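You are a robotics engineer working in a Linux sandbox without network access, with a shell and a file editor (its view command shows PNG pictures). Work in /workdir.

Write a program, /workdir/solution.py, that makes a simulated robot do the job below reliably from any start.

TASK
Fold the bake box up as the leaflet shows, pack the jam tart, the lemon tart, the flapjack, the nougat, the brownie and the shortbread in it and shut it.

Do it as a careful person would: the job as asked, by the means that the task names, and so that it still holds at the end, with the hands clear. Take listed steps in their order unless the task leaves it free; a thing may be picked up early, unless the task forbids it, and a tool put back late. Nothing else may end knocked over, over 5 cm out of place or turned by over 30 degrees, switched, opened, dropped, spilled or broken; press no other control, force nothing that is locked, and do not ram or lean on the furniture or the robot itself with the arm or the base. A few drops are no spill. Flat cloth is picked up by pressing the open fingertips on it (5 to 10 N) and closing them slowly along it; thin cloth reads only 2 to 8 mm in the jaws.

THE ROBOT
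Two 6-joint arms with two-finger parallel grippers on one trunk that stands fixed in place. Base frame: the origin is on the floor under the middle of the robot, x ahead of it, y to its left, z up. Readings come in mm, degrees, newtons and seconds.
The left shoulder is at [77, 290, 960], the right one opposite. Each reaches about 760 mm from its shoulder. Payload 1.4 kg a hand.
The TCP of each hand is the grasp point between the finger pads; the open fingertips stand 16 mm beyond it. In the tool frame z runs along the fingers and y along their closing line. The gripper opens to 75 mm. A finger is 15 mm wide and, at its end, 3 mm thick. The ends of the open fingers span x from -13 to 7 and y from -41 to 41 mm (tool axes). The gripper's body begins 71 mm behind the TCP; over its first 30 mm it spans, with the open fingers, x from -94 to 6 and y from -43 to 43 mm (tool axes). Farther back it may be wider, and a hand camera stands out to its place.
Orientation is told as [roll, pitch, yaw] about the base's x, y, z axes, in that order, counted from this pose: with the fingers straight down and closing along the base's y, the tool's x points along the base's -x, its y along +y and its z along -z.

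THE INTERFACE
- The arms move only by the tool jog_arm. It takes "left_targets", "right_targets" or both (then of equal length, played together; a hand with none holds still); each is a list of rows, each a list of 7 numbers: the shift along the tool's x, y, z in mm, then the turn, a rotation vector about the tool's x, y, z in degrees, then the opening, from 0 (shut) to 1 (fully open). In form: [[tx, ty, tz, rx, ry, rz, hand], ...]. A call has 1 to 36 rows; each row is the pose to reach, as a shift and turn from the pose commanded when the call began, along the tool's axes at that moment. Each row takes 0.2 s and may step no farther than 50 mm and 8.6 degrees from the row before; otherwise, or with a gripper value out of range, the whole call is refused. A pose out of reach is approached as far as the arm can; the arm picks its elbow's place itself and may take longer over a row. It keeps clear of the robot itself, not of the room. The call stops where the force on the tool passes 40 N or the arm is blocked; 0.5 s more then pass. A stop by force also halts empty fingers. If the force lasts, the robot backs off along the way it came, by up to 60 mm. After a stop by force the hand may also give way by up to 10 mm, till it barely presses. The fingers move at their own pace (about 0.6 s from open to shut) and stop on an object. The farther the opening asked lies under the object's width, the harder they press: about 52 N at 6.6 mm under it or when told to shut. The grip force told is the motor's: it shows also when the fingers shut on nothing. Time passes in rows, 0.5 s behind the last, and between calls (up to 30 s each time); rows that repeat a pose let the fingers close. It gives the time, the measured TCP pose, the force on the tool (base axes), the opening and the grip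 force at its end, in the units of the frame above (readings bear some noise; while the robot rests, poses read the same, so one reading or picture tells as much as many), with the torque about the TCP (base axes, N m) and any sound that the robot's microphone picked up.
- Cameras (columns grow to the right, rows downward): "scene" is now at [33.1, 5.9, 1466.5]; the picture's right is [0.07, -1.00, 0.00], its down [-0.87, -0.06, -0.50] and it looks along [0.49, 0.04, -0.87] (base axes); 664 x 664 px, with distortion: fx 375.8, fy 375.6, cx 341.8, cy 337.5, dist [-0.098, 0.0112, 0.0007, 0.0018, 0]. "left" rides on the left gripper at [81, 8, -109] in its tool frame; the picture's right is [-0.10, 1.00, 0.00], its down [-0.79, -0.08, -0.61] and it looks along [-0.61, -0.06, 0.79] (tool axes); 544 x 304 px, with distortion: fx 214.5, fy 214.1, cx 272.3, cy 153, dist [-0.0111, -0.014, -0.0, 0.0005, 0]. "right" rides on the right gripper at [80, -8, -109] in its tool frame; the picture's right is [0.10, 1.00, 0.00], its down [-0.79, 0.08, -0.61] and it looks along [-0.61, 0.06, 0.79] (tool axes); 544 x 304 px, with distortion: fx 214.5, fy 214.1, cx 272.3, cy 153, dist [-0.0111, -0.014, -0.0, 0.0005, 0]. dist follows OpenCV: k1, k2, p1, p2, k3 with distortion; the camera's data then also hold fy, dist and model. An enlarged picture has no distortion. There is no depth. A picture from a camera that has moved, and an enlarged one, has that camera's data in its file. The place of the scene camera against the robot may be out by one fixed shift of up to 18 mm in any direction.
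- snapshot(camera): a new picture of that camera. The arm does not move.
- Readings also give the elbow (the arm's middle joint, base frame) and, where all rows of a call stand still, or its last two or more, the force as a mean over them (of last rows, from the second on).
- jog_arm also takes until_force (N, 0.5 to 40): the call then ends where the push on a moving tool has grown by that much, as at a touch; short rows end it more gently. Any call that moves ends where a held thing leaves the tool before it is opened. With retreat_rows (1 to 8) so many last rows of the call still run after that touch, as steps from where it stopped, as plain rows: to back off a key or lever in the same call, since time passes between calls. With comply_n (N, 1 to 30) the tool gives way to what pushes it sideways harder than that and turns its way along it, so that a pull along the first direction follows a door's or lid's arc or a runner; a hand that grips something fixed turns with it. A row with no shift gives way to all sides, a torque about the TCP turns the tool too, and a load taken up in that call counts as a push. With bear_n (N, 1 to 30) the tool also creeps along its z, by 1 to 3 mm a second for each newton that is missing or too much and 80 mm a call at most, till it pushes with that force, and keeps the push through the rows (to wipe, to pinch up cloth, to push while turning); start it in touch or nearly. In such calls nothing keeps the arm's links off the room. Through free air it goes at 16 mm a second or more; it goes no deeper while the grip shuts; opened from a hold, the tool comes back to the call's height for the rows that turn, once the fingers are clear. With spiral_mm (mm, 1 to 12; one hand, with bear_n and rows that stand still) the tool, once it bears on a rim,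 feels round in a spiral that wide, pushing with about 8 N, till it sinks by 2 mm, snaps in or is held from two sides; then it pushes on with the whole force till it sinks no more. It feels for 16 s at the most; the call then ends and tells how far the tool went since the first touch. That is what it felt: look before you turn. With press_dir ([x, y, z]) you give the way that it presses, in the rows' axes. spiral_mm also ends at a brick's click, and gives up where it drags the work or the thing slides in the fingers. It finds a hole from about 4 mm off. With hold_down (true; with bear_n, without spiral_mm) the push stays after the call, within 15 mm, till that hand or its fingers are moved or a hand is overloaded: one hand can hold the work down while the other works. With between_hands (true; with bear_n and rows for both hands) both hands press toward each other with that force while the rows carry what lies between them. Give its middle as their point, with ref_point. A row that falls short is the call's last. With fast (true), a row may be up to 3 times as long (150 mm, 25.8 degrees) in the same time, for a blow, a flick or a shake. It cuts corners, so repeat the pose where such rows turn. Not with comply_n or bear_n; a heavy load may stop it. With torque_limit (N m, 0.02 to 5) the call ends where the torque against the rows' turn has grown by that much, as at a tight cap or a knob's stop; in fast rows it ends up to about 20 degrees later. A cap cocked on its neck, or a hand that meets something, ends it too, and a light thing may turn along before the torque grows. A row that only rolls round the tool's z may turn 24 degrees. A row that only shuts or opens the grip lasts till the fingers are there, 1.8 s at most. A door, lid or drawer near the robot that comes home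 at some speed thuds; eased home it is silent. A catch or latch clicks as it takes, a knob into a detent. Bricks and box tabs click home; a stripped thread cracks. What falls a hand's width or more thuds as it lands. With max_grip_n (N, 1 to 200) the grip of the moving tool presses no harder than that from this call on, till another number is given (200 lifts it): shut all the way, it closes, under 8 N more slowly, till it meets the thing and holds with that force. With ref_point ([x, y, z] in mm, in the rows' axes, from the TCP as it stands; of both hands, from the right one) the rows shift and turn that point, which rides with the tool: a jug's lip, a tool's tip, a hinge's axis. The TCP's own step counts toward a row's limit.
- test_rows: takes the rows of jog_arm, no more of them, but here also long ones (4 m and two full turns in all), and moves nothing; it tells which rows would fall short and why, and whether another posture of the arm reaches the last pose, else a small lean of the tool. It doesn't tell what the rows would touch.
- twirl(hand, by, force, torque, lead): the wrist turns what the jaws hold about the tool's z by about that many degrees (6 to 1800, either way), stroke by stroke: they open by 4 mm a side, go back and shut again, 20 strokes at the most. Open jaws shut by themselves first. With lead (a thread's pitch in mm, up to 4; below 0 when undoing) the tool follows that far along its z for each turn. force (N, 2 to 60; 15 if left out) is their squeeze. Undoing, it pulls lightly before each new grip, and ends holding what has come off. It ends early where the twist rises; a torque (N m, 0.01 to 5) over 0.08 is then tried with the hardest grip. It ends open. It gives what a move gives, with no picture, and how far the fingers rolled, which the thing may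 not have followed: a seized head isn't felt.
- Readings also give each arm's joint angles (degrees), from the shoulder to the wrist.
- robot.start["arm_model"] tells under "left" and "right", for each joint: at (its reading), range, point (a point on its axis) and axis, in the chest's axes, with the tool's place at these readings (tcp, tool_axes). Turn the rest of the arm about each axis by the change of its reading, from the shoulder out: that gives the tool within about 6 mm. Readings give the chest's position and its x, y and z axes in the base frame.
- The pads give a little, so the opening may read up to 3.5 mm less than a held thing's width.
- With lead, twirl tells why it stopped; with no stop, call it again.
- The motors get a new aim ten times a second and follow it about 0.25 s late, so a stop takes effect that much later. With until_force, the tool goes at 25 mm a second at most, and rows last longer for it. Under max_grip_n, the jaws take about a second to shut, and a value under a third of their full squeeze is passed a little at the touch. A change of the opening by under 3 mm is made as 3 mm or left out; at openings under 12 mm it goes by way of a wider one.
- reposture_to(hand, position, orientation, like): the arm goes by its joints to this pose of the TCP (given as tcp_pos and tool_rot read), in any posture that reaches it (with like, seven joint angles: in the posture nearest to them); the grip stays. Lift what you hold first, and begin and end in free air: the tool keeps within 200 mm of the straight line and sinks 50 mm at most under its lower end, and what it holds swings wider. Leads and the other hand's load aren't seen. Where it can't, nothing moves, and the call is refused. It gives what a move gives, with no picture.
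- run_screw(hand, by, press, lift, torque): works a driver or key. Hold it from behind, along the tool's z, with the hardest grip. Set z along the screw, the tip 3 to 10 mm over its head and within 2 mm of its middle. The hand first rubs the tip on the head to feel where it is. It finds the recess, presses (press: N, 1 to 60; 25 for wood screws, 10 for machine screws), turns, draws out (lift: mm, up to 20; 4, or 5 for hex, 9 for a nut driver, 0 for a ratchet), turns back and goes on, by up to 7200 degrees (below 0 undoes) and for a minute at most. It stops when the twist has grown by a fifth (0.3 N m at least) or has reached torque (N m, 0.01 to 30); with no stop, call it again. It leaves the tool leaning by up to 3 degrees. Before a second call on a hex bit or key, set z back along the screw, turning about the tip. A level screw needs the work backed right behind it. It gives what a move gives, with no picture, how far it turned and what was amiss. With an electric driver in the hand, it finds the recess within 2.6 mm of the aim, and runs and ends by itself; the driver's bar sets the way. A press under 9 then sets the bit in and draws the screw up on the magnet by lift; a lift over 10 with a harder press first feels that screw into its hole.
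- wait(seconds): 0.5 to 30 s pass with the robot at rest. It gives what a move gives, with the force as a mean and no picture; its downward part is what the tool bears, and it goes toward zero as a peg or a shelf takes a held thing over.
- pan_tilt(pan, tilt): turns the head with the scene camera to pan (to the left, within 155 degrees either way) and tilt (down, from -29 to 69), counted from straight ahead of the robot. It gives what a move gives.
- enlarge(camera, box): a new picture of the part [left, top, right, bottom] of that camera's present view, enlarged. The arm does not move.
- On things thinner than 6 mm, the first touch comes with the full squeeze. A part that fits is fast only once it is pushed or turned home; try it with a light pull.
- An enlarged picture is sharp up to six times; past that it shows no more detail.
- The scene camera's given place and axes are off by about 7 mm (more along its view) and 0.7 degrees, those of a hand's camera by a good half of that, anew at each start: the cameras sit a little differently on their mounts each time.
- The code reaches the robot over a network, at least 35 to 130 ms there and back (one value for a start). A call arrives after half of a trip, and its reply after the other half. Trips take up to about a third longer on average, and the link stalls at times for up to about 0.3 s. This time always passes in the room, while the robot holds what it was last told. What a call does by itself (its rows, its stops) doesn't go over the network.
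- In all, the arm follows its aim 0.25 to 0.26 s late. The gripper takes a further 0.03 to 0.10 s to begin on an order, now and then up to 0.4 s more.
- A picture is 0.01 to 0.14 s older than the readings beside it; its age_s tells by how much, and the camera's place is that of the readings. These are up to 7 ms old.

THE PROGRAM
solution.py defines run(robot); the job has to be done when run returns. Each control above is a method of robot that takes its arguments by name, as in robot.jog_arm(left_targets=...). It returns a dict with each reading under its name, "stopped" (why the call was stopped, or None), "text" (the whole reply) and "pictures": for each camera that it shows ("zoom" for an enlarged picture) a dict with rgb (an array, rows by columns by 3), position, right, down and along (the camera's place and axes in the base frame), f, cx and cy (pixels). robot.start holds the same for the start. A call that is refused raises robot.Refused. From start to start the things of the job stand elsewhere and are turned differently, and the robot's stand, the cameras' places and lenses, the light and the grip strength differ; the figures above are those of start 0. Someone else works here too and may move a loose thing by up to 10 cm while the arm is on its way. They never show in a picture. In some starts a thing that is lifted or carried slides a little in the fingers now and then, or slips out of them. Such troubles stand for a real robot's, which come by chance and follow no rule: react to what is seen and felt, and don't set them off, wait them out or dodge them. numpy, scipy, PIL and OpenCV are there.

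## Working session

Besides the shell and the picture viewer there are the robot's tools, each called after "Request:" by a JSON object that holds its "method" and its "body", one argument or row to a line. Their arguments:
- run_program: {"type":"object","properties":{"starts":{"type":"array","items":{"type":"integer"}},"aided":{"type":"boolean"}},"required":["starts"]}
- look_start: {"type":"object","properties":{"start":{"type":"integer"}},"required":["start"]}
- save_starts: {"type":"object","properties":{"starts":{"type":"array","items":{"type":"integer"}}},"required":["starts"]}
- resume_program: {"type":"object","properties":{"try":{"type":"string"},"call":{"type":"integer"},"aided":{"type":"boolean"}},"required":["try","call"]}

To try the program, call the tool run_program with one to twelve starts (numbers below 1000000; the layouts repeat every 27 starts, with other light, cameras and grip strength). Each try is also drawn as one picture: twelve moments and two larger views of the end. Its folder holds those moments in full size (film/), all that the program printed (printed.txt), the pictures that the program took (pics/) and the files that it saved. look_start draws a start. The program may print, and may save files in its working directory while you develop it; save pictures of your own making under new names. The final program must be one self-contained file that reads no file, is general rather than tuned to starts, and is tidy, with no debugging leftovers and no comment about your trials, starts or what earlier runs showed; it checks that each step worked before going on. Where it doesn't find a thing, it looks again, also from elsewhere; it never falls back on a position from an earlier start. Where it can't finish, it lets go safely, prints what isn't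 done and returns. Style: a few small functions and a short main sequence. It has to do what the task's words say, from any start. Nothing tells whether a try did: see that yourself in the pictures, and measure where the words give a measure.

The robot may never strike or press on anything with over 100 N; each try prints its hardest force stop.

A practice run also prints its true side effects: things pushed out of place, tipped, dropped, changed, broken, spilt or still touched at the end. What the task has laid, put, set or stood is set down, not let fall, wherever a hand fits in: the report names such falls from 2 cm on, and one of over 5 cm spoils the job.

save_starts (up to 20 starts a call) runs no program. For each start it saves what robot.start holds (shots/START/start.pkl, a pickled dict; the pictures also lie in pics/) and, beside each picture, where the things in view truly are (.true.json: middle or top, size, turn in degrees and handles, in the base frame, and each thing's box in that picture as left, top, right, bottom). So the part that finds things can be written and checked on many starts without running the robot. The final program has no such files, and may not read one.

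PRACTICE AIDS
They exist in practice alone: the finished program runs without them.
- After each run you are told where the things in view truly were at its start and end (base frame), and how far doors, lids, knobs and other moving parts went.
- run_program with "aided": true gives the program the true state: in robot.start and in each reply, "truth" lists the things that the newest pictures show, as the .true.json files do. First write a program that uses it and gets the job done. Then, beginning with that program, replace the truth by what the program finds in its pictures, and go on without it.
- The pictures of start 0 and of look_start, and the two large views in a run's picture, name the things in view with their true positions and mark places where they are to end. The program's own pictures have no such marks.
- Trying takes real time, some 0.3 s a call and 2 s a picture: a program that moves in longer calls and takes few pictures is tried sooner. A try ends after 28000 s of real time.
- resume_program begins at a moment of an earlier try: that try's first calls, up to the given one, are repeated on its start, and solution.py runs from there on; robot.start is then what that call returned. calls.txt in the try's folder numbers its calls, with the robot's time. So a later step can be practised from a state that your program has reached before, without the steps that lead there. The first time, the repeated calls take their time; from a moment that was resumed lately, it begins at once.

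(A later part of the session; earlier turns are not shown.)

```bash
cd /workdir; cat src/a_arm.py src/b_box.py
```

```text
import copy
import itertools
import math
import re

import cv2
import numpy as np
from scipy.ndimage import gaussian_filter, map_coordinates
from scipy.optimize import least_squares
from scipy.spatial import ConvexHull
from scipy.spatial.distance import cdist
from scipy.spatial.transform import Rotation

# Lengths are in mm, angles in degrees, forces in newtons.
HANDS = ('left', 'right')
SHOULDER = {'left': np.array([60, 300, 960.0]), 'right': np.array([60, -300, 960.0])}
LIMITS = np.array([[-140, -88, 14, -88, -88, -118], [140, 118, 175, 88, 88, 118]])
STIFFNESS = np.array([80, 80, 80, 10, 10, 10]) * 1000.0
LEVERS = np.array([400, 400, 350, 220, 170, 60])
FRICTION = np.array([0.17, 0.45, 0.4, 0.3, 0.27, 0.25])
DOWN = np.diag([-1.0, 1.0, -1.0])
X, Y, UP = np.eye(3)
TIP = np.array([-2, 0, 15.5])
TABLE, CARD = 740.0, 2.8


class Trouble(Exception):
    """The job cannot go on."""


def other(hand):
    return HANDS[hand == 'left']


def unit(v):
    return v / np.linalg.norm(v, axis=-1, keepdims=True)


def turn(axis, angle):
    """The rotation matrices about an axis, for one angle or an array of them."""
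    x, y, z = axis
    K = np.array([[0, -z, y], [z, 0, -x], [-y, x, 0]]) / np.sqrt(x * x + y * y + z * z)
    a = np.radians(angle)[..., None, None]
    return np.eye(3) + np.sin(a) * K + (1 - np.cos(a)) * (K @ K)


def spun(vector):
    return Rotation.from_rotvec(vector, degrees=True).as_matrix()


def spin_of(R):
    return Rotation.from_matrix(R).as_rotvec(degrees=True)


def polar(a, b, angle):
    return a * np.cos(np.radians(angle)) + b * np.sin(np.radians(angle))


def aim(azimuth, tilt, roll):
    """The fingers point down, lean by tilt toward azimuth, and are rolled about themselves."""
    return turn(UP, azimuth) @ turn(-Y, tilt) @ turn(UP, roll) @ DOWN


def chain(hand, q):
    """The joints' places and axes, the TCP and the tool's axes at these joint angles."""
    p, R, points, axes = SHOULDER[hand], np.eye(3), [], []
    for axis, angle, link in zip((UP, Y, Y, Y, UP, X), q - [0, 0, 90, 0, 0, 0],
                                 ((20, 0, 0), (0, 0, 264), (245, 0, 60), (74, 0, 0), (0, 0, 0), (166.3, 0, -44))):
        points.append(p)
        axes.append(R @ axis)
        R = R @ turn(axis, angle)
        p = p + R @ link
    return np.array(points), np.array(axes), p, R @ turn(Y, 90)


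def forward(hand, q):
    return chain(hand, q)[2:]


def inverse(hand, p, R):
    """The joint angles of tool poses, and how many degrees each pose keeps from the nearest limit."""
    w = p - 166.3 * R[..., 2] - 44 * R[..., 0] - SHOULDER[hand]
    azimuth = np.degrees(np.arctan2(w[..., 1], w[..., 0]))
    R = turn(UP, -azimuth) @ R
    yaw = np.degrees(np.arcsin(np.clip(R[..., 1, 2], -1, 1)))
    pitch = np.arctan2(-R[..., 0, 2], -R[..., 2, 2]) + np.pi / 2
    r, h = np.hypot(w[..., 0], w[..., 1]) - 20 - 74 * np.cos(pitch), w[..., 2] + 74 * np.sin(pitch)
    d, a, b = np.hypot(r, h), 264.0, 252.2
    shoulder = 90 - np.degrees(np.arctan2(h, r) + np.arccos(np.clip((a * a + d * d - b * b) / (2 * a * d), -1, 1)))
    elbow = 193.76 - np.degrees(np.arccos(np.clip((a * a + b * b - d * d) / (2 * a * b), -1, 1)))
    pitch = np.degrees(pitch)
    M = np.swapaxes(turn(Y, pitch) @ turn(UP, yaw) @ turn(Y, 90), -1, -2) @ R
    roll = np.degrees(np.arctan2(M[..., 1, 0], M[..., 0, 0]))
    q = np.stack([azimuth, shoulder, elbow, pitch - shoulder - elbow + 90, yaw, roll], -1)
    return q, np.minimum(np.minimum(q - LIMITS[0], LIMITS[1] - q).min(-1), a + b - d)


class Pose:
    """A hand's true pose and opening, with the force that it is to exert at a point."""

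    def __init__(self, point, R, gap, force=(0, 0, 0), tool_point=TIP):
        self.point, self.R, self.gap, self.force = np.array(point, float), R, gap, np.array(force, float)
        self.p, self.extra = self.point - R @ tool_point, np.zeros(6)

    def shifted(self, by, gap=None):
        return Pose(self.p + self.R @ TIP + by, self.R, self.gap if gap is None else gap)

    def placed(self, place):
        """This pose turned and shifted from the origin to a place (x, y, yaw)."""
        R = turn(UP, place[2])
        return Pose(R @ self.point + place * [1, 1, 0], R @ self.R, self.gap, R @ self.force, (self.point - self.p) @ self.R)

    def finger(self, sign):
        return self.p + self.R @ (TIP + sign * self.gap / 2 * Y)

    def hull(self):
        """Points all over the hand and its camera."""
        return (HAND + self.gap / 2 * np.outer(FINGER_SIDE, Y)) @ self.R.T + self.p


def hand_shape():
    """Points on the shut hand in the tool's axes, and the way each goes as it opens."""
    points = []
    for z, x0, thick in ((15.5, -8, 3.5), (5, -15, 5), (-5, -22, 7), (-17, -31, 10), (-30, -42, 14), (-42, -52, 19), (-55, -68, 25)):
        points += [(x, s * y, z, s) for x in np.linspace(x0, 5, 2 - x0 // 20) for s in (-1, 1) for y in (0, thick)]
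    points += [(x, y, z, 0) for x in np.linspace(-94, 6, 5) for y in np.linspace(-55, 55, 5) for z in (-72, -100)]
    points += [(-44 + 32 * np.cos(a), 32 * np.sin(a), z, 0) for a in np.arange(6) * np.pi / 3 for z in (-130, -160, -190)]
    points += [(88 + x, y, -118 + z, 0) for x in (-17, 17) for y in (-22, 22) for z in (-17, 17)]
    points += [(x, 0, -149 + 0.3 * x, 0) for x in (10, 40)]
    return np.array(points)[:, :3], np.array(points)[:, 3]


HAND, FINGER_SIDE = hand_shape()
CORNERS = np.array([*itertools.product((-94, 6), (-55, 55), (-72, -100)), *itertools.product([105], (-22, 22), (-101, -135)), TIP])


def arm_balls(hand, poses):
    """Balls (x, y, z, radius) that cover the arm and its hand in these poses."""
    balls = []
    for pose in poses:
        joints = chain(hand, inverse(hand, pose.p, pose.R)[0])[0]
        line = np.vstack([np.linspace(joints[1], joints[2], 5), np.linspace(joints[2], joints[3], 6), joints[4]])
        balls += [np.c_[line, np.full(len(line), 60)], np.c_[pose.hull(), np.full(len(HAND), 3)]]
    return np.vstack(balls)


def arm_parts(hand, pose):
    """Groups of points whose outlines cover the arm in a picture."""
    hull, joints = pose.hull(), chain(hand, inverse(hand, pose.p, pose.R)[0])[0]
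    ball = 62 * np.vstack([np.eye(3), -np.eye(3), unit(np.array(list(itertools.product((-1, 1), repeat=3))))])
    links = [np.vstack([a + ball, b + ball]) for a, b in zip(joints[1:4], joints[2:5])]
    return [hull[FINGER_SIDE == 1], hull[FINGER_SIDE == -1], hull[(FINGER_SIDE == 0) & (HAND[:, 0] < 8)], hull[HAND[:, 0] > 8]] + links


def clearance(a, b):
    return (cdist(a[:, :3], b[:, :3]) - a[:, 3:] - b[:, 3]).min()


def leeway(hand, p, R):
    """How far tool poses keep from the joints' limits and from the board that the arms stand on."""
    x, z = (R[..., k, :] @ CORNERS.T + p[..., k, None] for k in (0, 2))
    return np.minimum(inverse(hand, p, R)[1], 0.8 * np.maximum(x - 182, z - 888).min(-1))


def reach(hand, poses):
    return leeway(hand, np.array([x.p for x in poses]), np.array([x.R for x in poses])).min()


def in_steps(stations, step):
    """The rows (place, axes, opening) that lead from the first station through the others, slowly near the table."""
    rows = []
    for (p0, R0, g0), (p1, R1, g1) in zip(stations, stations[1:]):
        spin, most = spin_of(R0.T @ R1), min(step, 14 if min(p0[2], p1[2]) < TABLE + 70 else 45)
        n = int(max(np.linalg.norm(p1 - p0) / most, np.linalg.norm(spin) / min(8, step))) + 1
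        rows += [(p0 + t * (p1 - p0), R0 @ spun(t * spin), g0 + t * (g1 - g0)) for t in np.arange(1, n + 1) / n]
    return rows


class Arms:
    """Moves the hands by true poses: it allows for the joints' zero errors and for their give under load."""

    def __init__(self, robot):
        self.robot, self.reply = robot, robot.start
        self.zero = {h: np.zeros(6) for h in HANDS}
        self.lose_track()

    def lose_track(self):
        """At the start and after a stop, only the readings tell what the arms were last told."""
        self.told = {h: (*self.read(h), self.gap(h)) for h in HANDS}
        self.trail = {h: self.joints(h) for h in HANDS}
        self.unsure = set(HANDS)

    def read(self, hand):
        R = Rotation.from_euler('xyz', self.reply[hand + '_tool_rot'], degrees=True).as_matrix() @ DOWN
        return np.array(self.reply[hand + '_tcp_pos'], float), R

    def gap(self, hand):
        return self.reply[hand + '_finger_gap']

    def joints(self, hand):
        return inverse(hand, *self.read(hand))[0] + self.zero[hand]

    def pose(self, hand):
        p, R = forward(hand, self.joints(hand))
        return Pose(p + R @ TIP, R, self.gap(hand))

    def command(self, hand, pose):
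        q = inverse(hand, pose.p, pose.R)[0]
        points, axes = chain(hand, q)[:2]
        give = np.degrees(np.cross(axes, pose.point - points) @ pose.force / STIFFNESS)
        self.trail[hand] = np.clip(self.trail[hand], q - FRICTION, q + FRICTION)
        return (*forward(hand, 2 * q - self.trail[hand] + give + pose.extra - self.zero[hand]), pose.gap)

    def move(self, hand, way, step=30.0, **options):
        """Goes through these poses, by at most step mm in a row. Card that slips from between the fingers does not end it."""
        rows = [self.command(hand, pose) for pose in way]
        while rows:
            rows = in_steps([self.told[hand]] + rows, step)
            count, (p0, R0, _) = math.ceil(len(rows) / math.ceil(len(rows) / 36)), self.told[hand]
            targets = [[*map(float, R0.T @ (p - p0)), *map(float, spin_of(R0.T @ R)), float(np.clip(g / 75, 0, 1))] for p, R, g in rows[:count]]
            due = self.reply['time_s'] + 0.2 * count
            self.reply = self.robot.jog_arm(**{hand + '_targets': targets}, **options)
            self.told[hand], stop = rows[count - 1], self.reply['stopped']
            if stop or self.reply['time_s'] < due:
                self.lose_track()
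                note('STOP ' + ' '.join(l for l in self.reply['text'].split('\n') if 'row' in l or 'reach' in l)[:90], hand)
                if 'left the tool' not in (stop or ''):
                    raise Trouble(f"the {hand} arm was stopped: {stop or 'its way is out of reach'}")
                count = int(re.search(r'row (\d+)', stop + f' row {count}')[1])
                self.anchor(hand)
            rows = rows[count:]

    def follow(self, hand, way, most=8.0, extra=np.zeros(6), **options):
        """Goes pose by pose, and makes up for what the soft joints lag with up to so much more force."""
        for pose in way:
            pose.extra = extra
            self.move(hand, [pose], 14, **options)
            extra = extra + 0.8 * (inverse(hand, pose.p, pose.R)[0] - self.joints(hand))
            extra = extra * min(1, most / np.abs(np.radians(extra) * STIFFNESS / LEVERS).max())
        return extra

    def way_to(self, hand, goal, height=130):
        """The poses that lead up, across by the joints, and down to the goal."""
        def above(pose):
            high = pose.shifted(max(0, TABLE + height - pose.point[2]) * UP)
            home = unit((SHOULDER[hand] - high.p) * [1, 1, 0])
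            for _ in range(15):
                if inverse(hand, high.p, high.R)[1] < 4 and np.linalg.norm(high.p - SHOULDER[hand]) > 400:
                    high = high.shifted(10 * home)
            return high
        here = self.pose(hand)
        here.gap = self.told[hand][2]
        a, b = above(here), above(goal)
        qa, qb = inverse(hand, a.p, a.R)[0], inverse(hand, b.p, b.R)[0]
        way = [here.shifted(min(60, a.p[2] - here.p[2]) * UP), a]
        for t in np.linspace(0, 1, int(np.abs(qa - qb).max() / 7) + 2)[1:]:
            p, R = forward(hand, qa + t * (qb - qa))
            tip = p + R @ TIP
            way.append(Pose(tip + max(0, min(a.point[2], b.point[2]) - tip[2]) * UP, R, goal.gap))
        return way + [goal.shifted(min(60, b.p[2] - goal.p[2]) * UP), goal]

    def travel(self, hand, goal, height=130):
        """Goes to the goal over the top of things, and slowly where it is low."""
        way, idle = self.way_to(hand, goal, height), arm_balls(other(hand), [self.pose(other(hand))])
        room = [clearance(arm_balls(hand, [pose]), idle) for pose in way]
        if min(room) < min(12, room[0] - 3):
            raise Trouble(f'the other arm is in the way of the {hand} one')
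        self.move(hand, way, 45)
        self.goal = goal

    def park(self, *hands):
        for hand in hands:
            if np.linalg.norm(self.pose(hand).p - PARKED[hand].p) > 30:
                self.travel(hand, PARKED[hand])
            if hand in self.unsure:
                self.anchor(hand)

    def anchor(self, hand):
        """Rows count from the pose last commanded, which only an absolute move makes known."""
        p, R = self.told[hand][:2]
        self.reply = self.robot.reposture_to(hand=hand, position=p.tolist(), like=list(self.reply[hand + '_joint angles']),
                                             orientation=Rotation.from_matrix(R @ DOWN).as_euler('xyz', degrees=True).tolist())
        self.unsure.discard(hand)

    def wait(self, seconds):
        self.reply = self.robot.wait(seconds=seconds)


PARKED = {'left': Pose([230, 470, 975], aim(20, 0, 0), 75), 'right': Pose([230, -400, 975], aim(-15, 0, 0), 75)}


def mirrored(points):
    return points + [(-u, v) for u, v in points[::-1]]


def die_line():
    """The panels of the flat blank (u to its right, v toward its lid): parent, point on the crease, way out, outline."""
    panels = {
        'base': (None, (0, 0), (0, 0), mirrored([(91.5, -76.5), (91.5, 76.5)])),
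        'front wall': ('base', (0, -76.5), (0, -1), mirrored([(91.5, -123.7), (91.5, -76.5)])),
        'wall top': ('front wall', (0, -123.7), (0, -1), mirrored([(87.5, -130.4), (87.5, -123.7)])),
        'inner wall': ('wall top', (0, -130.4), (0, -1),
                       mirrored([(32, -174.3), (35, -177.5), (64, -177.5), (67, -174.3), (85, -174.3), (87.5, -130.4)])),
        'back wall': ('base', (0, 76.5), (0, 1), mirrored([(91.5, 76.5), (91.5, 123.7)])),
        'lid': ('back wall', (0, 123.7), (0, 1), mirrored([(88, 123.7), (88, 267)])),
        'lid flap': ('lid', (0, 267), (0, 1), mirrored([(81, 267), (72, 305)]))}
    for side, s in (('left', -1), ('right', 1)):
        for name, parent, at, out, outline in (
                ('side', 'base', (91.5, 0), (1, 0), [(91.5, -73.3), (138.7, -73.3), (138.7, 73.3), (91.5, 73.3)]),
                ('front ear', side + ' side', (115.7, -73.3), (0, -1),
                 [(94.5, -132), (126, -132), (137, -111), (137, -73.3), (94.5, -73.3)]),
                ('back ear', side + ' side', (115.7, 73.3), (0, 1),
                 [(94.5, 73.3), (137, 73.3), (137, 107), (127, 126.5), (94.5, 126.5)]),
                ('lid wing', 'lid', (88, 195), (1, 0),
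                 [(88, 128), (95, 130), (103, 135), (115, 151), (126, 172), (126, 245), (88, 260)])):
            panels[side + ' ' + name] = (parent, (s * at[0], at[1]), (s * out[0], out[1]), [(s * u, v) for u, v in outline[::s]])
    return {name: (parent, np.array([*at, 0.0]), np.array([*out, 0.0]), np.array(outline, float))
            for name, (parent, at, out, outline) in panels.items()}


PANELS = die_line()


class Box:
    """The blank's place (x, y, yaw) on the table and the angle of each crease."""

    def __init__(self, place, angles=None):
        self.place = np.array(place, float)
        self.angles = {name: 0.0 for name in PANELS} | (angles or {})

    def but(self, angles=None, place=None):
        return Box(self.place if place is None else place, self.angles | (angles or {}))

    def frame(self, name):
        parent, at, out, _ = PANELS[name]
        if parent is None:
            return turn(UP, self.place[2]), np.array([*self.place[:2], TABLE + CARD / 2])
        R, t = self.frame(parent)
        fold = turn((out[1], -out[0], 0), self.angles[name])
        return R @ fold, t + R @ (at - fold @ at)

    def at(self, u, v, height=0.0):
        """The point so high over the table at these coordinates of the base."""
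        R, t = self.frame('base')
        return t + R @ [u, v, height - CARD / 2]

    def crease(self, name):
        """A crease's middle, the way its flap points when unfolded, and the way it folds."""
        parent, at, out, _ = PANELS[name]
        R, t = self.frame(parent)
        return t + R @ at, R @ out, R[:, 2]

    def bend(self, name):
        """A flap's angle; the two creases of the wall top count as one."""
        return self.angles[name] + (self.angles['inner wall'] if name == 'wall top' else 0)

    def balls(self, without=()):
        """Small balls along all edges that stand up from the table."""
        points = [[0, 0, 0]]
        for name in PANELS.keys() - set(without):
            R, t = self.frame(name)
            points += [p for p in rim(name, 10) @ R.T + t if p[2] > TABLE + 10]
        return np.c_[points, np.full(len(points), 1.5)]

    def footprint(self, names=PANELS):
        """Points along the panels' edges."""
        return np.vstack([rim(name, 40) @ self.frame(name)[0].T + self.frame(name)[1] for name in names])


def rim(name, step):
    corners = np.c_[PANELS[name][3], np.zeros(len(PANELS[name][3]))]
    return np.vstack([np.linspace(a, b, 1 + int(np.linalg.norm(a - b) / step), endpoint=False)
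                      for a, b in zip(corners, np.roll(corners, 1, 0))])


def family(name):
    """A panel and all that hangs on it."""
    return [name] + [n for child in PANELS if PANELS[child][0] == name for n in family(child)]
```

```bash
cd /workdir; cat src/d_plan.py src/h_job.py
```

```text
class Jaws:
    """Poses of a hand that closes across a crease. Tilt raises the outer finger; lean and along suit the arm's reach."""

    def __init__(self, box, name, sign, lean, along):
        crease, self.out, _ = box.crease(name)
        self.sign, self.across = sign, np.cross(self.out, UP)
        self.foot = np.array([*crease[:2], TABLE]) + along * self.across
        self.level = turn(self.out, lean) @ np.column_stack([-sign * self.across, sign * self.out, -UP])
        self.sideways = self.across * (self.level[:, 2] @ self.across) / self.level[2, 2]

    def __call__(self, inward, height, tilt, gap, push=(0, 0), finger=-1, squeeze=0.0, share=0.0):
        """The inner (-1) or outer (1) fingertip lies so far inward of the crease and so high, and pushes (inward, down)."""
        pose = Pose(self.foot - inward * self.out + height * (UP + self.sideways), turn(self.across, tilt) @ self.level,
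                    gap - squeeze, -push[0] * self.out - push[1] * UP, TIP + finger * self.sign * gap / 2 * Y)
        pose.point = pose.point - finger * share * gap * self.out
        return pose


def jaw_styles(alongs, leans=(-20, -10, 0, 10, 20)):
    return {(sign, lean, along): 0.4 * abs(lean) + 0.04 * abs(along) for sign in (1, -1) for lean in leans for along in alongs}


def room_round(pose, balls):
    """How far the hand keeps from these balls, and its body from what may lie on the table."""
    hull = pose.hull()
    return min(clearance(np.c_[hull, np.full(len(hull), -1.5)], balls), hull[FINGER_SIDE == 0, 2].min() - TABLE - 22)


class Work:
    """A hand's piece of work: its key poses in each style, the styles' costs, and the ways the other hand may hold the box."""

    def __init__(self, box, keys, styles, touched, pins=(), hands=HANDS):
        home = box.but(place=(0, 0, 0))
        walls, ways = home.balls(touched), [keys(home, *style) for style in styles]
        room = np.array([min(room_round(pose, walls) for pose in way) for way in ways])
        self.keys, self.styles, self.pins, self.hands = keys, list(styles), pins, hands
        self.costs = np.array(list(styles.values())) + 2 * np.maximum(0, 10 - room)
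        self.p, self.R = np.array([[x.p for x in way] for way in ways]), np.array([[x.R for x in way] for way in ways])

    def scores(self, hand, places):
        """How well the hand can work in each style with the box at each of the places."""
        Z = turn(UP, places[:, 2])[:, None, None]
        p = (Z @ self.p[..., None])[..., 0] + places[:, None, None] * [1, 1, 0]
        return np.minimum(leeway(hand, p, Z @ self.R).min(-1), 25) - self.costs


def floor_pins(box, spots):
    """The ways to press the box down with both fingertips at one of the spots (u, v), the first of which are the best."""
    def keys(box, spot, yaw, tilt):
        return [Pose(box.at(*spot, CARD), aim(box.place[2] + yaw, tilt, 0), 70, -17 * UP)]
    return Work(box, keys, {(spot, yaw, tilt): 0.3 * rank + 0.12 * abs(tilt) for rank, spot in enumerate(spots) for yaw in range(0, 360, 30)
                            for tilt in (0, 15, 30, 42, -20) if abs(spot[0]) + 35 * abs(np.sin(np.radians(yaw))) < 80}, ())


def best_pin(hand, box, pins, busy):
    """The best way for this hand to hold the box while it keeps clear of the busy arm, and how good that is."""
    scores, best = pins.scores(hand, box.place[None])[0], (-99, None)
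    for i in np.argsort(-scores):
        if scores[i] <= max(best[0], -5):
            break
        keys = pins.keys(box, *pins.styles[i])
        score = min(scores[i], (clearance(arm_balls(hand, keys), busy) - 15) / 1.5 - pins.costs[i])
        best = max(best, (score, keys[0]), key=lambda b: b[0])
    return best


def best_plan(work, box, hand, scores):
    """The plan (score, hand, style, the other hand's pin) for the best of the styles."""
    style, score, pin = work.styles[scores.argmax()], scores.max(), None
    if work.pins and score > 0:
        keys = work.keys(box, *style)
        holds, pin = best_pin(other(hand), box, work.pins, arm_balls(hand, keys + [keys[1].shifted(90 * UP)]))
        score = min(score, holds + 4)
    return score, hand, style, pin


def plan_here(work, box):
    return max((best_plan(work, box, hand, work.scores(hand, box.place[None])[0]) for hand in work.hands), key=lambda p: p[0])


def grip_pose(box, side, sign, lean):
    """The open hand astride a side wall."""
    return Jaws(box, side, sign, lean, 0)(-24, 22, 0, 38, finger=1)


def grip_work(box):
    sides = [side for side in ('left side', 'right side') if box.angles[side] > 70]
    styles = {(side, sign, lean): 0.15 * abs(lean) for side in sides for sign in (1, -1) for lean in (-30, -15, 0, 15, 30)}
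    return Work(box, lambda *style: [grip_pose(*style)], styles, [n for side in sides for n in family(side)])


def free_places(box, floor, places):
    """Whether the box lies on the table, clear of all else, at each of the places."""
    points = box.but(place=(0, 0, 0)).footprint()
    return floor((turn(UP, places[:, 2])[:, None] @ points[..., None])[..., 0][..., :2] + places[:, None, :2]).min(1) > 0


def plan_move(work, box, floor):
    """The best place for this work that one hand can slide the box to: (the work's score there, place, hand, grip)."""
    places = np.array(list(itertools.product(range(270, 570, 20), range(30, 400, 20), range(-130, 60, 10))), float)
    grips, shift = grip_work(box), places - box.place
    for part in (1, 0.75, 0.5):
        shift = shift[free_places(box, floor, box.place + part * shift)]
    options = []
    for shifts in np.array_split(shift, len(shift) // 150 + 1):
        places = box.place + shifts
        holds = np.array([np.min([grips.scores(hand, box.place + t * shifts) for t in (0, 0.5, 1)], 0) for hand in HANDS])
        cost = 0.012 * np.hypot(*shifts[:, :2].T) + 0.02 * np.abs(shifts[:, 2]) + np.maximum(0, 14 - holds.max((0, 2)))
        cost += 0.02 * np.hypot(*(places[:, :2] - [370, 150]).T) + 0.04 * np.abs(places[:, 2] + 15)
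        for hand in work.hands:
            scores = work.scores(hand, places)
            options += [(scores[i].max() - cost[i], cost[i], places[i], hand, scores[i], holds[:, i])
                        for i in np.nonzero(holds.max((0, 2)) > 3)[0]]
    best, tried = (-99, -99, None, None, None), []
    for hope, cost, place, hand, scores, holds in sorted(options, key=lambda o: -o[0]):
        if hope < best[0] + 2 or len(tried) > 40:
            break
        if not any(hand == h and np.abs(place - p).sum() < 45 for h, p in tried):
            tried.append((hand, place))
            score = best_plan(work, box.but(place=place), hand, scores)[0]
            which, style = np.unravel_index(holds.argmax(), holds.shape)
            best = max(best, (score - cost, score, place, HANDS[which], grips.styles[style]), key=lambda b: b[0])
    return best[1:]


class Job:
    """The robot, what it knows of the box and the table, and the hand that holds the box down."""

    def __init__(self, robot):
        self.robot, self.arms = robot, Arms(robot)
        self.box = self.floor = self.held = None

    def hold(self, hand, pin):
        self.arms.travel(hand, pin.shifted(25 * UP))
        self.arms.move(hand, [pin.shifted(0 * UP), pin], 10)
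        self.held = hand, pin

    def clear(self, *hands):
        """Takes these hands off the box and out of the way; the one that holds it goes last."""
        holder, pin = self.held or (None, None)
        self.arms.park(*(hand for hand in hands if hand != holder))
        if holder in hands:
            self.held = None
            self.arms.move(holder, [pin.shifted(0 * UP), pin.shifted(30 * UP)], 12)
            self.arms.park(holder)

    def slide(self, place, hand, grip):
        """Takes the box by a side wall and slides it to the place."""
        self.clear(other(hand))
        self.arms.travel(hand, grip_pose(self.box, *grip).shifted(50 * UP))
        self.look(hand)
        start, pose = self.box.place, grip_pose(self.box, *grip)
        self.arms.move(hand, [pose.shifted(50 * UP), pose] + [pose.shifted(0 * UP, 1.6)] * 4, 14, max_grip_n=12)
        way = [grip_pose(self.box.but(place=start + t * (place - start)), *grip) for t in np.linspace(0, 1, 12)]
        self.arms.move(hand, [pose.shifted(0 * UP, 1.6) for pose in way + way[-1:]], 12)
        note('  slid', hand)
        self.arms.move(hand, [way[-1]] * 3 + [way[-1].shifted(50 * UP)], 14)
        self.box = self.box.but(place=place)
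        self.look(hand)

    def stage(self, work):
        """Finds a good plan for the work, and slides the box to a better place first where that is needed."""
        if self.held:
            self.clear(*HANDS)
        for _ in range(3):
            plan = plan_here(work, self.box)
            if plan[0] > 15 or max(self.box.angles['left side'], self.box.angles['right side']) < 70:
                break
            score, *move = plan_move(work, self.box, self.floor)
            note('plan %.0f -> %.0f %s' % (plan[0], score, move))
            if score < plan[0] + 4:
                break
            self.slide(*move)
        else:
            plan = plan_here(work, self.box)
        note('plan %.0f %s %s' % plan[:3])
        if plan[0] < 0:
            raise Trouble('no hand reaches the box there')
        self.clear(*(HANDS if plan[3] else [other(plan[1])]))
        return plan[1:]
```

```bash
cd /workdir; cat src/e_fold.py src/f_pack.py src/g_shut.py
```

```text
PRESS = 25
FLAPS = {'left side': 47.2, 'right side': 47.2, 'wall top': 50.6, 'front wall': 53, 'left lid wing': 38, 'right lid wing': 38, 'lid flap': 38}


def flap_work(box, name):
    def keys(box, *style):
        jaws = Jaws(box, name, *style)
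        return [jaws(20, CARD, -3, 75), jaws(30, CARD, 38, 25)]
    return Work(box, keys, jaw_styles((-16, 0, 16) if 'wall' in name else (-30, 0, 30)), family(name))


def nip_stroke(arms, hand, jaws, depth, length, rest, top):
    """One fingertip pins the card down while the other nips the flap's edge, and the hand tilts to lift it."""
    span, height = polar(X, Y, rest)[:2] * length
    arms.move(hand, [jaws(depth, CARD, -2.5, span + depth, (0, PRESS), squeeze=13, share=0.3)] * 5, max_grip_n=12)
    if arms.gap(hand) < span + depth - 11:
        return
    inside = arms.gap(hand) - span

    def chord(tilt):
        run, rise = polar(X, Y, tilt)[:2] * inside
        return run + np.sqrt(max(length ** 2 - (rise + height) ** 2, 400))
    steps = [(-2.5, 0.2), (-2.5, 0.1), (-2, 0), (-1, 0), (0, 0), (1, 0), (2.5, 0)] if rest < 8 else [(-1, 0.1), (1, 0)]
    steps += [(tilt, 0) for tilt in np.r_[np.arange(4, top, 3.5), [top] * 12]]
    arms.move(hand, [jaws(depth, CARD, tilt, chord(tilt), (0, PRESS), squeeze=8, share=share) for tilt, share in steps])
    note('  stroke %.1f/%.1f chord %.1f' % (inside, depth, chord(top)), hand)
    arms.move(hand, [jaws(depth, CARD, top / 2, min(75, chord(top) + 10), (0, 14)), jaws(depth, CARD, 0, 75, (0, 7))], 12)


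def overfold(arms, hand, jaws, depth, length, peak, force):
    """Shuts the jaws on a raised flap, folds it far past upright and presses it down, as the card springs back by almost half."""
    arms.move(hand, [jaws(depth, CARD, 0, gap, (0, 18)) for gap in np.r_[np.arange(72, depth + 4, -4), [depth + 4] * 2]], max_grip_n=10)
    if arms.gap(hand) > depth + 9:
        arms.move(hand, [jaws(depth, CARD, 0, 75, (0, 7))], 12)
        return False
    way = [jaws(depth, CARD, tilt, (depth * np.sin(np.radians(angle)) + 2) / np.cos(np.radians(angle - 90 - tilt)), (0, 18), share=0.3)
           for angle, tilt in zip(np.linspace(95, peak, 10), np.linspace(3, 36, 10))]
    radius = 0.62 * depth
    press = [jaws(*(radius * polar(-X, Y, angle) + 3 * Y)[:2], tilt, way[-1].gap, (0, load), finger=1)
             for angle, tilt, load in ((peak - 4, 28, force / 2), (peak + 2, 15, force), (peak - 6, 33, 5))]
    firm = bool(radius > 0.6 * length)
    arms.move(hand, way + (press[:2] if firm else way[-1:]), max_grip_n=20)
    arms.wait(5 if firm else 1)
    note('  over %.1f %s' % (way[-1].gap, arms.reply[hand + '_force']), hand)
    arms.move(hand, press[2:] * firm + [jaws(depth, CARD, 30, depth + 8, (0, 6)), jaws(depth, CARD, 15, 72, (0, 4)), jaws(depth, 8, 0, 75)], 14)
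    return True


def fold_flap(job, name, peak, wanted):
    """Folds a flap with one hand until it rests at the wanted angle; with no peak, it is only raised."""
    arms, length = job.arms, FLAPS[name]
    hand, style, _ = job.stage(flap_work(job.box, name))
    arms.travel(hand, Jaws(job.box, name, *style)(22, 22, -2.5, 75))
    locked = 36
    for _ in range(6):
        job.look(hand, name)
        rest, jaws = job.box.bend(name), Jaws(job.box, name, *style)
        if rest >= wanted:
            return
        nip = not peak or rest < locked
        depth = min(69 - length * np.cos(np.radians(rest)), 30 if nip else 1.27 * length)
        arms.move(hand, [jaws(depth, 22, -2.5, 75), jaws(depth, 7, -2.5, 75)] + [jaws(depth, -1, -2.5, 75)] * 2
                  + [jaws(depth, CARD, -2.5, 75, (0, PRESS if nip else 18), share=0.3 * nip)] * 2, 10)
        if nip:
            nip_stroke(arms, hand, jaws, depth, length, rest, 26 if rest < 8 else 36)
        elif not overfold(arms, hand, jaws, depth, length, peak, 34):
            locked = min(rest + 4, 55)
        arms.move(hand, [jaws(depth, 22, -2.5, 75)], 12)
    raise Trouble(f'the {name} does not stay up')


def ear_pose(box, name, angle, face, spin, toward, tilt):
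    """The rear one of two fingers astride an ear touches it at this angle. The fingers' straight edge, which turns along
    by the share spin, and their lean are told as angles of the ear."""
    def heading(a):
        return np.degrees(np.arctan2(*polar(out, inward, a)[1::-1]))
    crease, out, inward = box.crease(name)
    along = np.cross(out, inward)
    crease = crease + along * (TABLE + 14 - crease[2]) / along[2]
    edge = face + spin * np.clip(angle, 0, 70)
    R = aim(heading(toward), tilt, heading(edge) + 180 - heading(toward))
    rear = np.sign(R[:, 1] @ polar(out, inward, edge + (90 if face > 45 else -90)))
    finger = (HAND[FINGER_SIDE == rear] - TIP) @ R.T
    ray, push = polar(out, inward, angle), polar(out, inward, angle + 90)
    push = unit(push * [1, 1, 0])
    low, high = (np.max(finger[finger[:, 2] < height] @ push) for height in (8, 40))
    tip = crease + 42 * ray - (high + CARD / 2) * push
    pose = Pose([*tip[:2], TABLE + 13 + 34 * max(0, rear * R[2, 1])], R, 34, push * np.clip(angle / 100, 0, 1.3), TIP + 17 * rear * Y)
    pose.overhang, pose.clear = high - low, pose.shifted(-19 * push)
    return pose


def ear_work(box, name):
    """Pushed high up, an ear tips its side over and jams on the floor, so the fingertip has to lead."""
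    def keys(box, *style):
        return [ear_pose(box, name, 0, *style).clear, ear_pose(box, name, 70, *style), ear_pose(box, name, 148, *style)]
    turns = [(180, 0), (180, 0.6), (150, 0), (120, 0), (90, 0.5), (0, 1), (20, 1)]
    leans = [(0, 0)] + list(itertools.product(range(0, 360, 30), (12, 24, 36)))
    styles = {style: 0.2 * ear_pose(box, name, 148, *style).overhang + 0.15 * style[3] + 2 * style[1]
              for style in (a + b for a in turns for b in leans)
              if max(ear_pose(box, name, angle, *style).overhang for angle in (5, 30, 55)) < 2}
    pins = [(u, v) for v in (0, 100, -115, 160, 215) for u in (-40, 40)]
    return Work(box, keys, styles, [name], floor_pins(box, pins))


def fold_ear(job, name):
    """Sweeps an ear round until it rests square to its side."""
    hand, style, pin = job.stage(ear_work(job.box, name))
    job.hold(other(hand), pin)
    peak = 148
    for _ in range(3):
        job.arms.travel(hand, ear_pose(job.box, name, job.box.angles[name], *style).clear.shifted(50 * UP), 70)
        job.look(hand, name)
        way = [ear_pose(job.box, name, angle, *style) for angle in np.linspace(job.box.angles[name], peak, 14)]
        job.arms.move(hand, [way[0].clear.shifted(45 * UP), way[0].clear, way[0].clear] + way + way[-1:], 14)
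        job.arms.wait(8)
        note('  over %s' % (job.arms.pose(hand).p - way[-1].p), hand)
        back = [ear_pose(job.box, name, angle, *style).shifted(0 * UP) for angle in np.linspace(peak, 65, 7)]
        job.arms.move(hand, back + [back[-1].shifted(55 * UP)], 14)
        job.look(hand, name)
        if job.box.angles[name] > 76:
            return
        peak += min(1.5 * (87 - job.box.angles[name]), 15)
    raise Trouble(f'the {name} does not stay folded')


def carry_pose(jaws, fold, wall, gap, force=0):
    """The jaws hold the inner wall, which rested at the angle fold, and the front wall stands at the angle wall."""
    lean = min(90 - fold, 45) * (1 - wall / 90)
    tip = CARD / 2 * Y + 47.2 * polar(-X, Y, wall) + 28 * polar(-X, Y, np.interp(wall, [0, 10], [fold, 90 - lean]))
    return jaws(*tip[:2], -lean, gap, force * polar(-Y, X, wall)[:2], finger=0)


def carry_work(box):
    def keys(box, *style):
        return [carry_pose(Jaws(box, 'front wall', *style), box.bend('wall top'), wall, 28) for wall in (0, 45, 90)]
    return Work(box, keys, jaw_styles((-16, 0, 16)), family('front wall'), floor_pins(box, [(u, v) for v in (20, 35) for u in (0, -25, 25)]))


def raise_front(job):
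    """Takes the raised inner wall by its faces and carries the front wall up with it."""
    hand, style, pin = job.stage(carry_work(job.box))
    job.hold(other(hand), pin)
    start = carry_pose(Jaws(job.box, 'front wall', *style), job.box.bend('wall top'), 0, 28)
    job.arms.travel(hand, start.shifted(-50 * start.R[:, 2]), 100)
    job.look(hand, 'wall top')
    jaws, fold = Jaws(job.box, 'front wall', *style), job.box.bend('wall top')
    start = carry_pose(jaws, fold, 0, 28)
    job.arms.move(hand, [start.shifted(-50 * start.R[:, 2]), start] + [start.shifted(0 * UP, 0)] * 5, 12, max_grip_n=30)
    note('  pinched', hand)
    way = [carry_pose(jaws, fold, wall, 0, min(5, wall / 4)) for wall in np.linspace(5, 92, 16)]
    job.arms.move(hand, way + way[-1:] * 12)
    note('  carried', hand)
    back = [carry_pose(jaws, fold, wall, gap, force) for wall, gap, force in ((80, 0, 3), (68, 0, 1.5), (58, 0, 0), (58, 30, 0), (58, 30, 0))]
    job.arms.move(hand, back + [back[-1].shifted(-45 * back[-1].R[:, 2])], 12)
    job.look(hand, 'front wall', 'wall top')


def roll_way(jaws):
    """The inner finger stands the front wall up and rolls the inner wall over, while the outer one comes to back it."""
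    way = []
    for wall, fold, tilt, play, inward, down in ((32, 20, 50, 0, 0, 0), (50, 33, 50, 0, 0.5, 0), (68, 45, 50, 0, 0.5, 0), (80, 55, 52, 5, 1, 0.5),
                                                 (82, 68, 52, 3, 0.5, 1.5), (83, 82, 46, 2, 0.5, 3), (84, 96, 38, 2, 0.5, 4), (85, 111, 30, 2, 0.5, 4.5)):
        top, flap = polar(-X, Y, wall + min(fold, 45 + fold / 4)), polar(-X, Y, wall + fold)
        tip = CARD / 2 * (Y - polar(Y, X, wall + fold)) + 47.2 * polar(-X, Y, wall) + 6.7 * top + 32 * flap
        gap = (tip @ polar(Y, X, wall) + CARD / 2) / np.sin(np.radians(wall + tilt)) + play
        way.append(jaws(*tip[:2], -tilt, gap if wall > 75 else 20, (inward, down)))
    return way


def roll_work(box):
    def keys(box, *style):
        jaws = Jaws(box, 'front wall', *style)
        return [*roll_way(jaws)[::4], jaws(8, CARD, 0, 10)]
    pins = [(u, v) for v in (100, 60, 160) for u in (0, -40, 40)]
    return Work(box, keys, jaw_styles((-16, 0, 16)), family('front wall'), floor_pins(box, pins))


def roll_front(job):
    """Rolls the inner wall down over the ears, squeezes its tabs along the floor and presses them into their slots."""
    arms = job.arms
    hand, style, pin = job.stage(roll_work(job.box))
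    job.hold(other(hand), pin)
    jaws = Jaws(job.box, 'front wall', *style)
    arms.travel(hand, roll_way(jaws)[0].shifted(30 * UP + 25 * jaws.out), 100)
    job.look(hand)
    jaws = Jaws(job.box, 'front wall', *style)
    arms.follow(hand, roll_way(jaws), 5, max_grip_n=30)
    note('  rolled', hand)
    way = [jaws(40, 29, -18, 48, (0, 5)), jaws(39, 18, -8, 44, (0, 7)), jaws(36, 8, 0, 40, (0, 10)), jaws(36, CARD, 0, 38, (0, 14))]
    arms.move(hand, [pose for pose in way for _ in range(3)], 10)
    note('  down', hand)
    arms.move(hand, [jaws(-CARD / 2, CARD, 0, max(gap, 9.5), (0, 5), finger=1, squeeze=max(gap, 9.5) - gap + 6)
                     for gap in np.r_[np.arange(38, 6, -2), [6] * 10]], max_grip_n=60)
    note('  squeezed', hand)
    shut = 6 < arms.gap(hand) < 11
    loose = jaws(3.3, 6, 0, min(75, arms.gap(hand) + (20 if shut else 50)), finger=0)
    arms.move(hand, [loose] * 4 + [loose.shifted(70 * UP)], 12)
    if not shut:
        raise Trouble('the inner wall does not go down')
    above = jaws(5.5, 70, 0, 1, finger=0)
    arms.follow(hand, [above, above.shifted(-14 * UP)], max_grip_n=10)
    arms.move(hand, [jaws(5.5, 47, 0, 1, (0, force), finger=0) for force in (0, 0, 14, 28, 28, 28, 28, 14, 0)] + [above], 10)
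    note('  pressed', hand)


def square_side(job, name):
    """Pinches a side wall upright: where it leans out, its ear stands too high for the inner wall to pass."""
    styles = {(name, sign, lean): 0.15 * abs(lean) for sign in (1, -1) for lean in (-30, -15, 0, 15, 30)}
    hand, style, _ = job.stage(Work(job.box, lambda *style: [grip_pose(*style)], styles, family(name)))
    job.arms.travel(hand, grip_pose(job.box, *style).shifted(50 * UP))
    job.look(hand, name)
    jaws = Jaws(job.box, *style, 0)
    way = [jaws(-5, 72, 0, 38, finger=0), jaws(-2, 22, 0, 38, finger=0)] + [jaws(1.5, 22, 4, 0, finger=0)] * 12
    job.arms.move(hand, way, 14, max_grip_n=12)
    note('  squared', hand)
    job.arms.move(hand, [jaws(1, 22, 2, 10, finger=0), way[1], way[1], way[0]], 14)
    job.look(hand, name)


# Length, width and height of each pastry, and its place (u, v) in the box.
FOOD = {'jam tart': (42, 41, 17, (-49, 29)), 'lemon tart': (42, 41, 17, (49, 29)), 'flapjack': (42, 36, 18, (-49, -27)),
        'nougat': (40, 30, 20, (0, 30)), 'brownie': (38, 38, 20, (49, -27)), 'shortbread': (44, 28, 17, (0, -24))}
PAD = np.array([-3, 0, 11.0])


def pick_pose(name, spot, twist, lean):
    """The open jaws round a pastry that lies at the spot (x, y, z of its foot, yaw)."""
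    length, width, height, _ = FOOD[name]
    return Pose(spot[:3] + height / 2 * UP, aim(spot[3] + twist, lean, 0), 18 + (length if twist % 180 else width), tool_point=PAD)


def best_pick(job, hand, name, liked=15):
    """How well this hand can take the pastry, and in which style."""
    things = np.vstack([job.box.balls()] + [[*(spot[:3] + 9 * UP), 21] for n, spot in job.food.items() if n != name])
    options = []
    for twist, lean in itertools.product(range(0, 360, 15 if 'tart' in name else 90), range(-20, 36, 5)):
        pose = pick_pose(name, job.food[name], twist, lean)
        cost = 0.3 * abs(lean - liked) + 0.3 * (pose.gap - 18 - FOOD[name][1]) + 2 * max(0, 8 - room_round(pose, things))
        options.append((min(reach(hand, [pose, pose.shifted(50 * UP)]), 20) - cost, (twist, lean)))
    return max(options)


def slot_pose(box, name, twist, lean, gap=0):
    return Pose(box.at(*FOOD[name][3], CARD + FOOD[name][2] / 2), aim(box.place[2] + twist, lean, 0), gap, tool_point=PAD)


def slot_work(box, names, hands, liked):
    def keys(box, *style):
        return [slot_pose(box, name, *style, FOOD[name][1]).shifted(height * UP) for name in names for height in (0, 65)]
    return Work(box, keys, {(twist, lean): 0.2 * abs(lean - liked) for twist in range(0, 360, 90) for lean in range(-5, 36, 5)}, (), hands=hands)


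def pack(job, name):
    """Carries a pastry to its place in the box, low and in a light grip."""
    arms, picks = job.arms, {hand: best_pick(job, hand, name) for hand in HANDS}
    best = max(picks.values())
    if best[0] < -10:
        raise Trouble(f'no hand reaches the {name}')
    hand, style, _ = job.stage(slot_work(job.box, [name], [h for h in HANDS if picks[h][0] > min(best[0] - 1, 10)], best[1][1]))
    arms.travel(hand, pick_pose(name, job.food[name], *best_pick(job, hand, name, style[1])[1]).shifted(50 * UP), 85)
    job.look_at_food(hand, name)
    grip = best_pick(job, hand, name, style[1])[1]
    pose = pick_pose(name, job.food[name], *grip)
    arms.follow(hand, [pose.shifted(30 * UP), pose], 3)
    arms.move(hand, [pose.shifted(0 * UP, 0)] * 10, max_grip_n=4)
    width = arms.gap(hand)
    note('  took %s %s' % (name, grip), hand)
    arms.travel(hand, slot_pose(job.box, name, *style).shifted(62 * UP), 68)
    job.look(hand)
    pose = slot_pose(job.box, name, *style).shifted(0.2 * abs(grip[1] - style[1]) * UP)
    arms.follow(hand, [pose.shifted(55 * UP), pose.shifted(25 * UP), pose], 3)
    note('  put', hand)
    loose = pose.shifted(0 * UP, width + 8)
    arms.move(hand, [loose] * 4 + [loose.shifted(60 * UP)], 10)


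def lift_pose(box, wall, flap, sign, lean, along, gap=26):
    """The jaws astride the lid flap, with the back wall and the flap at these angles."""
    R, t = box.but({'back wall': wall, 'lid': 0, 'lid flap': flap}).frame('lid flap')
    return Pose(t + R @ [along, 281, 0], R @ turn(UP, lean) @ np.column_stack([sign * X, sign * UP, -Y]), gap)


def lift_work(box):
    def keys(box, *style):
        return [lift_pose(box, wall, 66, *style) for wall in (30, 0, 62)]
    return Work(box, keys, jaw_styles((-35, 0, 35)), family('lid'), floor_pins(box, [(u, v) for v in (5, -20) for u in (0, -35, 35)]))


def raise_back(job):
    """Takes the lid by its flap and lifts it, so that the back wall stays partly up."""
    hand, style, pin = job.stage(lift_work(job.box))
    job.hold(other(hand), pin)
    start = lift_pose(job.box, job.box.angles['back wall'], max(job.box.angles['lid flap'], 58), *style)
    job.arms.travel(hand, start.shifted(-45 * start.R[:, 2]))
    job.look(hand, 'back wall')
    rest = job.box.angles['back wall']
    start = lift_pose(job.box, rest, max(job.box.angles['lid flap'], 58), *style)
    job.arms.move(hand, [start.shifted(-45 * start.R[:, 2]), start] + [start.shifted(0 * UP, 1)] * 5, 12, max_grip_n=15)
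    note('  pinched', hand)
    job.arms.follow(hand, [lift_pose(job.box, wall, 66, *style, 1) for wall in np.linspace(rest, 62, 7)], 3)
    job.arms.wait(4)
    note('  lifted', hand)
    way = [lift_pose(job.box, wall, 60, *style, gap) for wall, gap in [(42, 1), (24, 1)] + [(24, 30)] * 3]
    job.arms.move(hand, way + [way[-1].shifted(-45 * way[-1].R[:, 2])], 14)
    job.look(hand, 'back wall')


def push_pose(box, point, axes, force=(0, 0)):
    """The shut fingers at a point and with a force that are told as (backward, up) from the foot of the back wall."""
    return Pose(box.at(0, 76.5 + point[0], point[1]), axes, 2, box.at(0, *force[:2]) - box.at(0, 0))


def on_lid(wall, lid, along=143.3):
    """The point so far along the lid, as (backward, up) from the foot of the back wall."""
    return 47.2 * polar(X, Y, wall) + along * polar(X, Y, wall + lid) + CARD / 2 * Y


def swing_way(box, axes):
    """The fingers push the lid's end until the back wall stands, then draw the lid forward until its wings are in."""
    wall, lid = box.angles['back wall'], box.angles['lid']
    points = [on_lid(angle, lid) + [back, -below, 0] for angle, back, below in np.linspace((wall, 10, 28), (85, 5, 25), 12)]
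    points += [on_lid(90, angle, np.interp(angle, [0, 22, 58], [119, 98, 106])) for angle in np.linspace(lid + 5, 58, 10)]
    return [push_pose(box, points[0] + 35 * X, axes)] + [push_pose(box, point, axes, 1.2 * unit(np.cross(UP, point))) for point in points]


def tuck_pose(box, axes, lid, flap, force=0):
    """The fingertips on the middle of the lid flap's outside."""
    point = on_lid(90, lid) + 22 * polar(X, Y, 90 + lid + flap) + 3.5 * polar(X, Y, lid + flap)
    return push_pose(box, point, axes, force * unit(47 * Y - point) - Y)


def prop(arms, hand, box, axes, wall, gap):
    """Stands the shut fingers on the table, this far outside the front or the back wall."""
    foot, out, _ = box.crease(wall)
    hull = Pose(0 * UP, axes, 2).hull()
    pose = Pose([*(foot + (gap + CARD / 2 - np.min(hull[hull[:, 2] < 55] @ out)) * out)[:2], TABLE], axes, 2, -14 * UP)
    arms.travel(hand, pose.shifted(22 * out + 10 * UP), 100)
    arms.follow(hand, [pose.shifted(6 * UP)] * 2, 2)
    arms.move(hand, [pose.shifted(0 * UP), pose], 10)
    return pose


def shut_work(box):
    def axes(box, roll, toward, tilt):
        return aim(box.place[2] + toward, tilt, roll - toward)

    def rear_keys(box, *style):
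        return swing_way(box, axes(box, *style))[::11] + [push_pose(box, (35, 0), axes(box, *style))]

    def front_keys(box, *style):
        return [push_pose(box, point, axes(box, *style)) for point in ((-185, 0), (-140, 135), (-125, 50))]

    def overhang(style):
        return np.max(Pose(0 * UP, axes(Box((0, 0, 0)), *style), 2).hull() @ [0, 1, 0.06])
    rear = {style: 0.2 * (30 - style[2]) + 0.08 * abs(style[1] + 90) for style in itertools.product(range(0, 360, 30), range(-150, -20, 30), (15, 30))}
    front = {style: 0.1 * abs(style[1] - 90) for style in itertools.product(range(0, 360, 15), range(50, 131, 20), (34, 41)) if overhang(style) < 18}
    return Work(box, rear_keys, rear, PANELS, Work(box, front_keys, front, PANELS))


def shut(job):
    """One hand swings the lid over; the other takes it by pressing on its flap, and bends that in. Each in turn props the box."""
    arms = job.arms
    rear, style, pin = job.stage(work := shut_work(job.box))
    front, front_axes, rear_axes = other(rear), pin.R, work.keys(job.box, *style)[0].R
    stand = prop(arms, front, job.box, front_axes, 'front wall', 0)
    arms.travel(rear, swing_way(job.box, rear_axes)[0], 200)
    job.look(rear)
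    arms.move(rear, swing_way(job.box, rear_axes), 10)
    job.look(None); zoom(job)
    flap, out = job.box.angles['lid flap'], job.box.crease('front wall')[1]
    above = tuck_pose(job.box, front_axes, 58, flap).shifted(20 * UP)
    arms.move(front, [stand.shifted(0 * UP), stand.shifted(20 * UP + 25 * out), above.shifted(45 * out)], 12)
    job.look(front, 'lid', 'lid flap')
    lid, flap = job.box.angles['lid'], job.box.angles['lid flap']
    arms.follow(front, [tuck_pose(job.box, front_axes, lid, flap).shifted(height * UP) for height in (20, 5)]
                + [tuck_pose(job.box, front_axes, lid + 4, flap + 5)], 2)
    job.look(None); zoom(job)
    job.held = rear, prop(arms, rear, job.box, rear_axes, 'back wall', -1)
    job.look(None); zoom(job)
    x = np.zeros(6)
    for angles in ((64, 75), (66, 92), (68, 108), (70, 112), (75, 112), (80, 110), (81, 110)):
        pose = tuck_pose(job.box, front_axes, *angles, max(0, angles[1] - flap) / 8)
        x = arms.follow(front, [pose], 5, x)
        job.look(None)
        note('%s %s' % (angles, arms.pose(front).p - pose.p))
        if angles[0] in (66, 70, 81):
            zoom(job)
    over = push_pose(job.box, (-128, 92), front_axes)
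    arms.move(front, [pose.shifted(5 * UP + 5 * out), over.shifted(35 * out), over], 10)
    job.look(None)
    for force in (3, 8, 16):
        arms.move(front, [push_pose(job.box, (-130, 49), front_axes, (0, -force))] * 3, 8)
        job.look(None)
    zoom(job)
    arms.move(front, [push_pose(job.box, (-130, 49), front_axes), over], 10)
```

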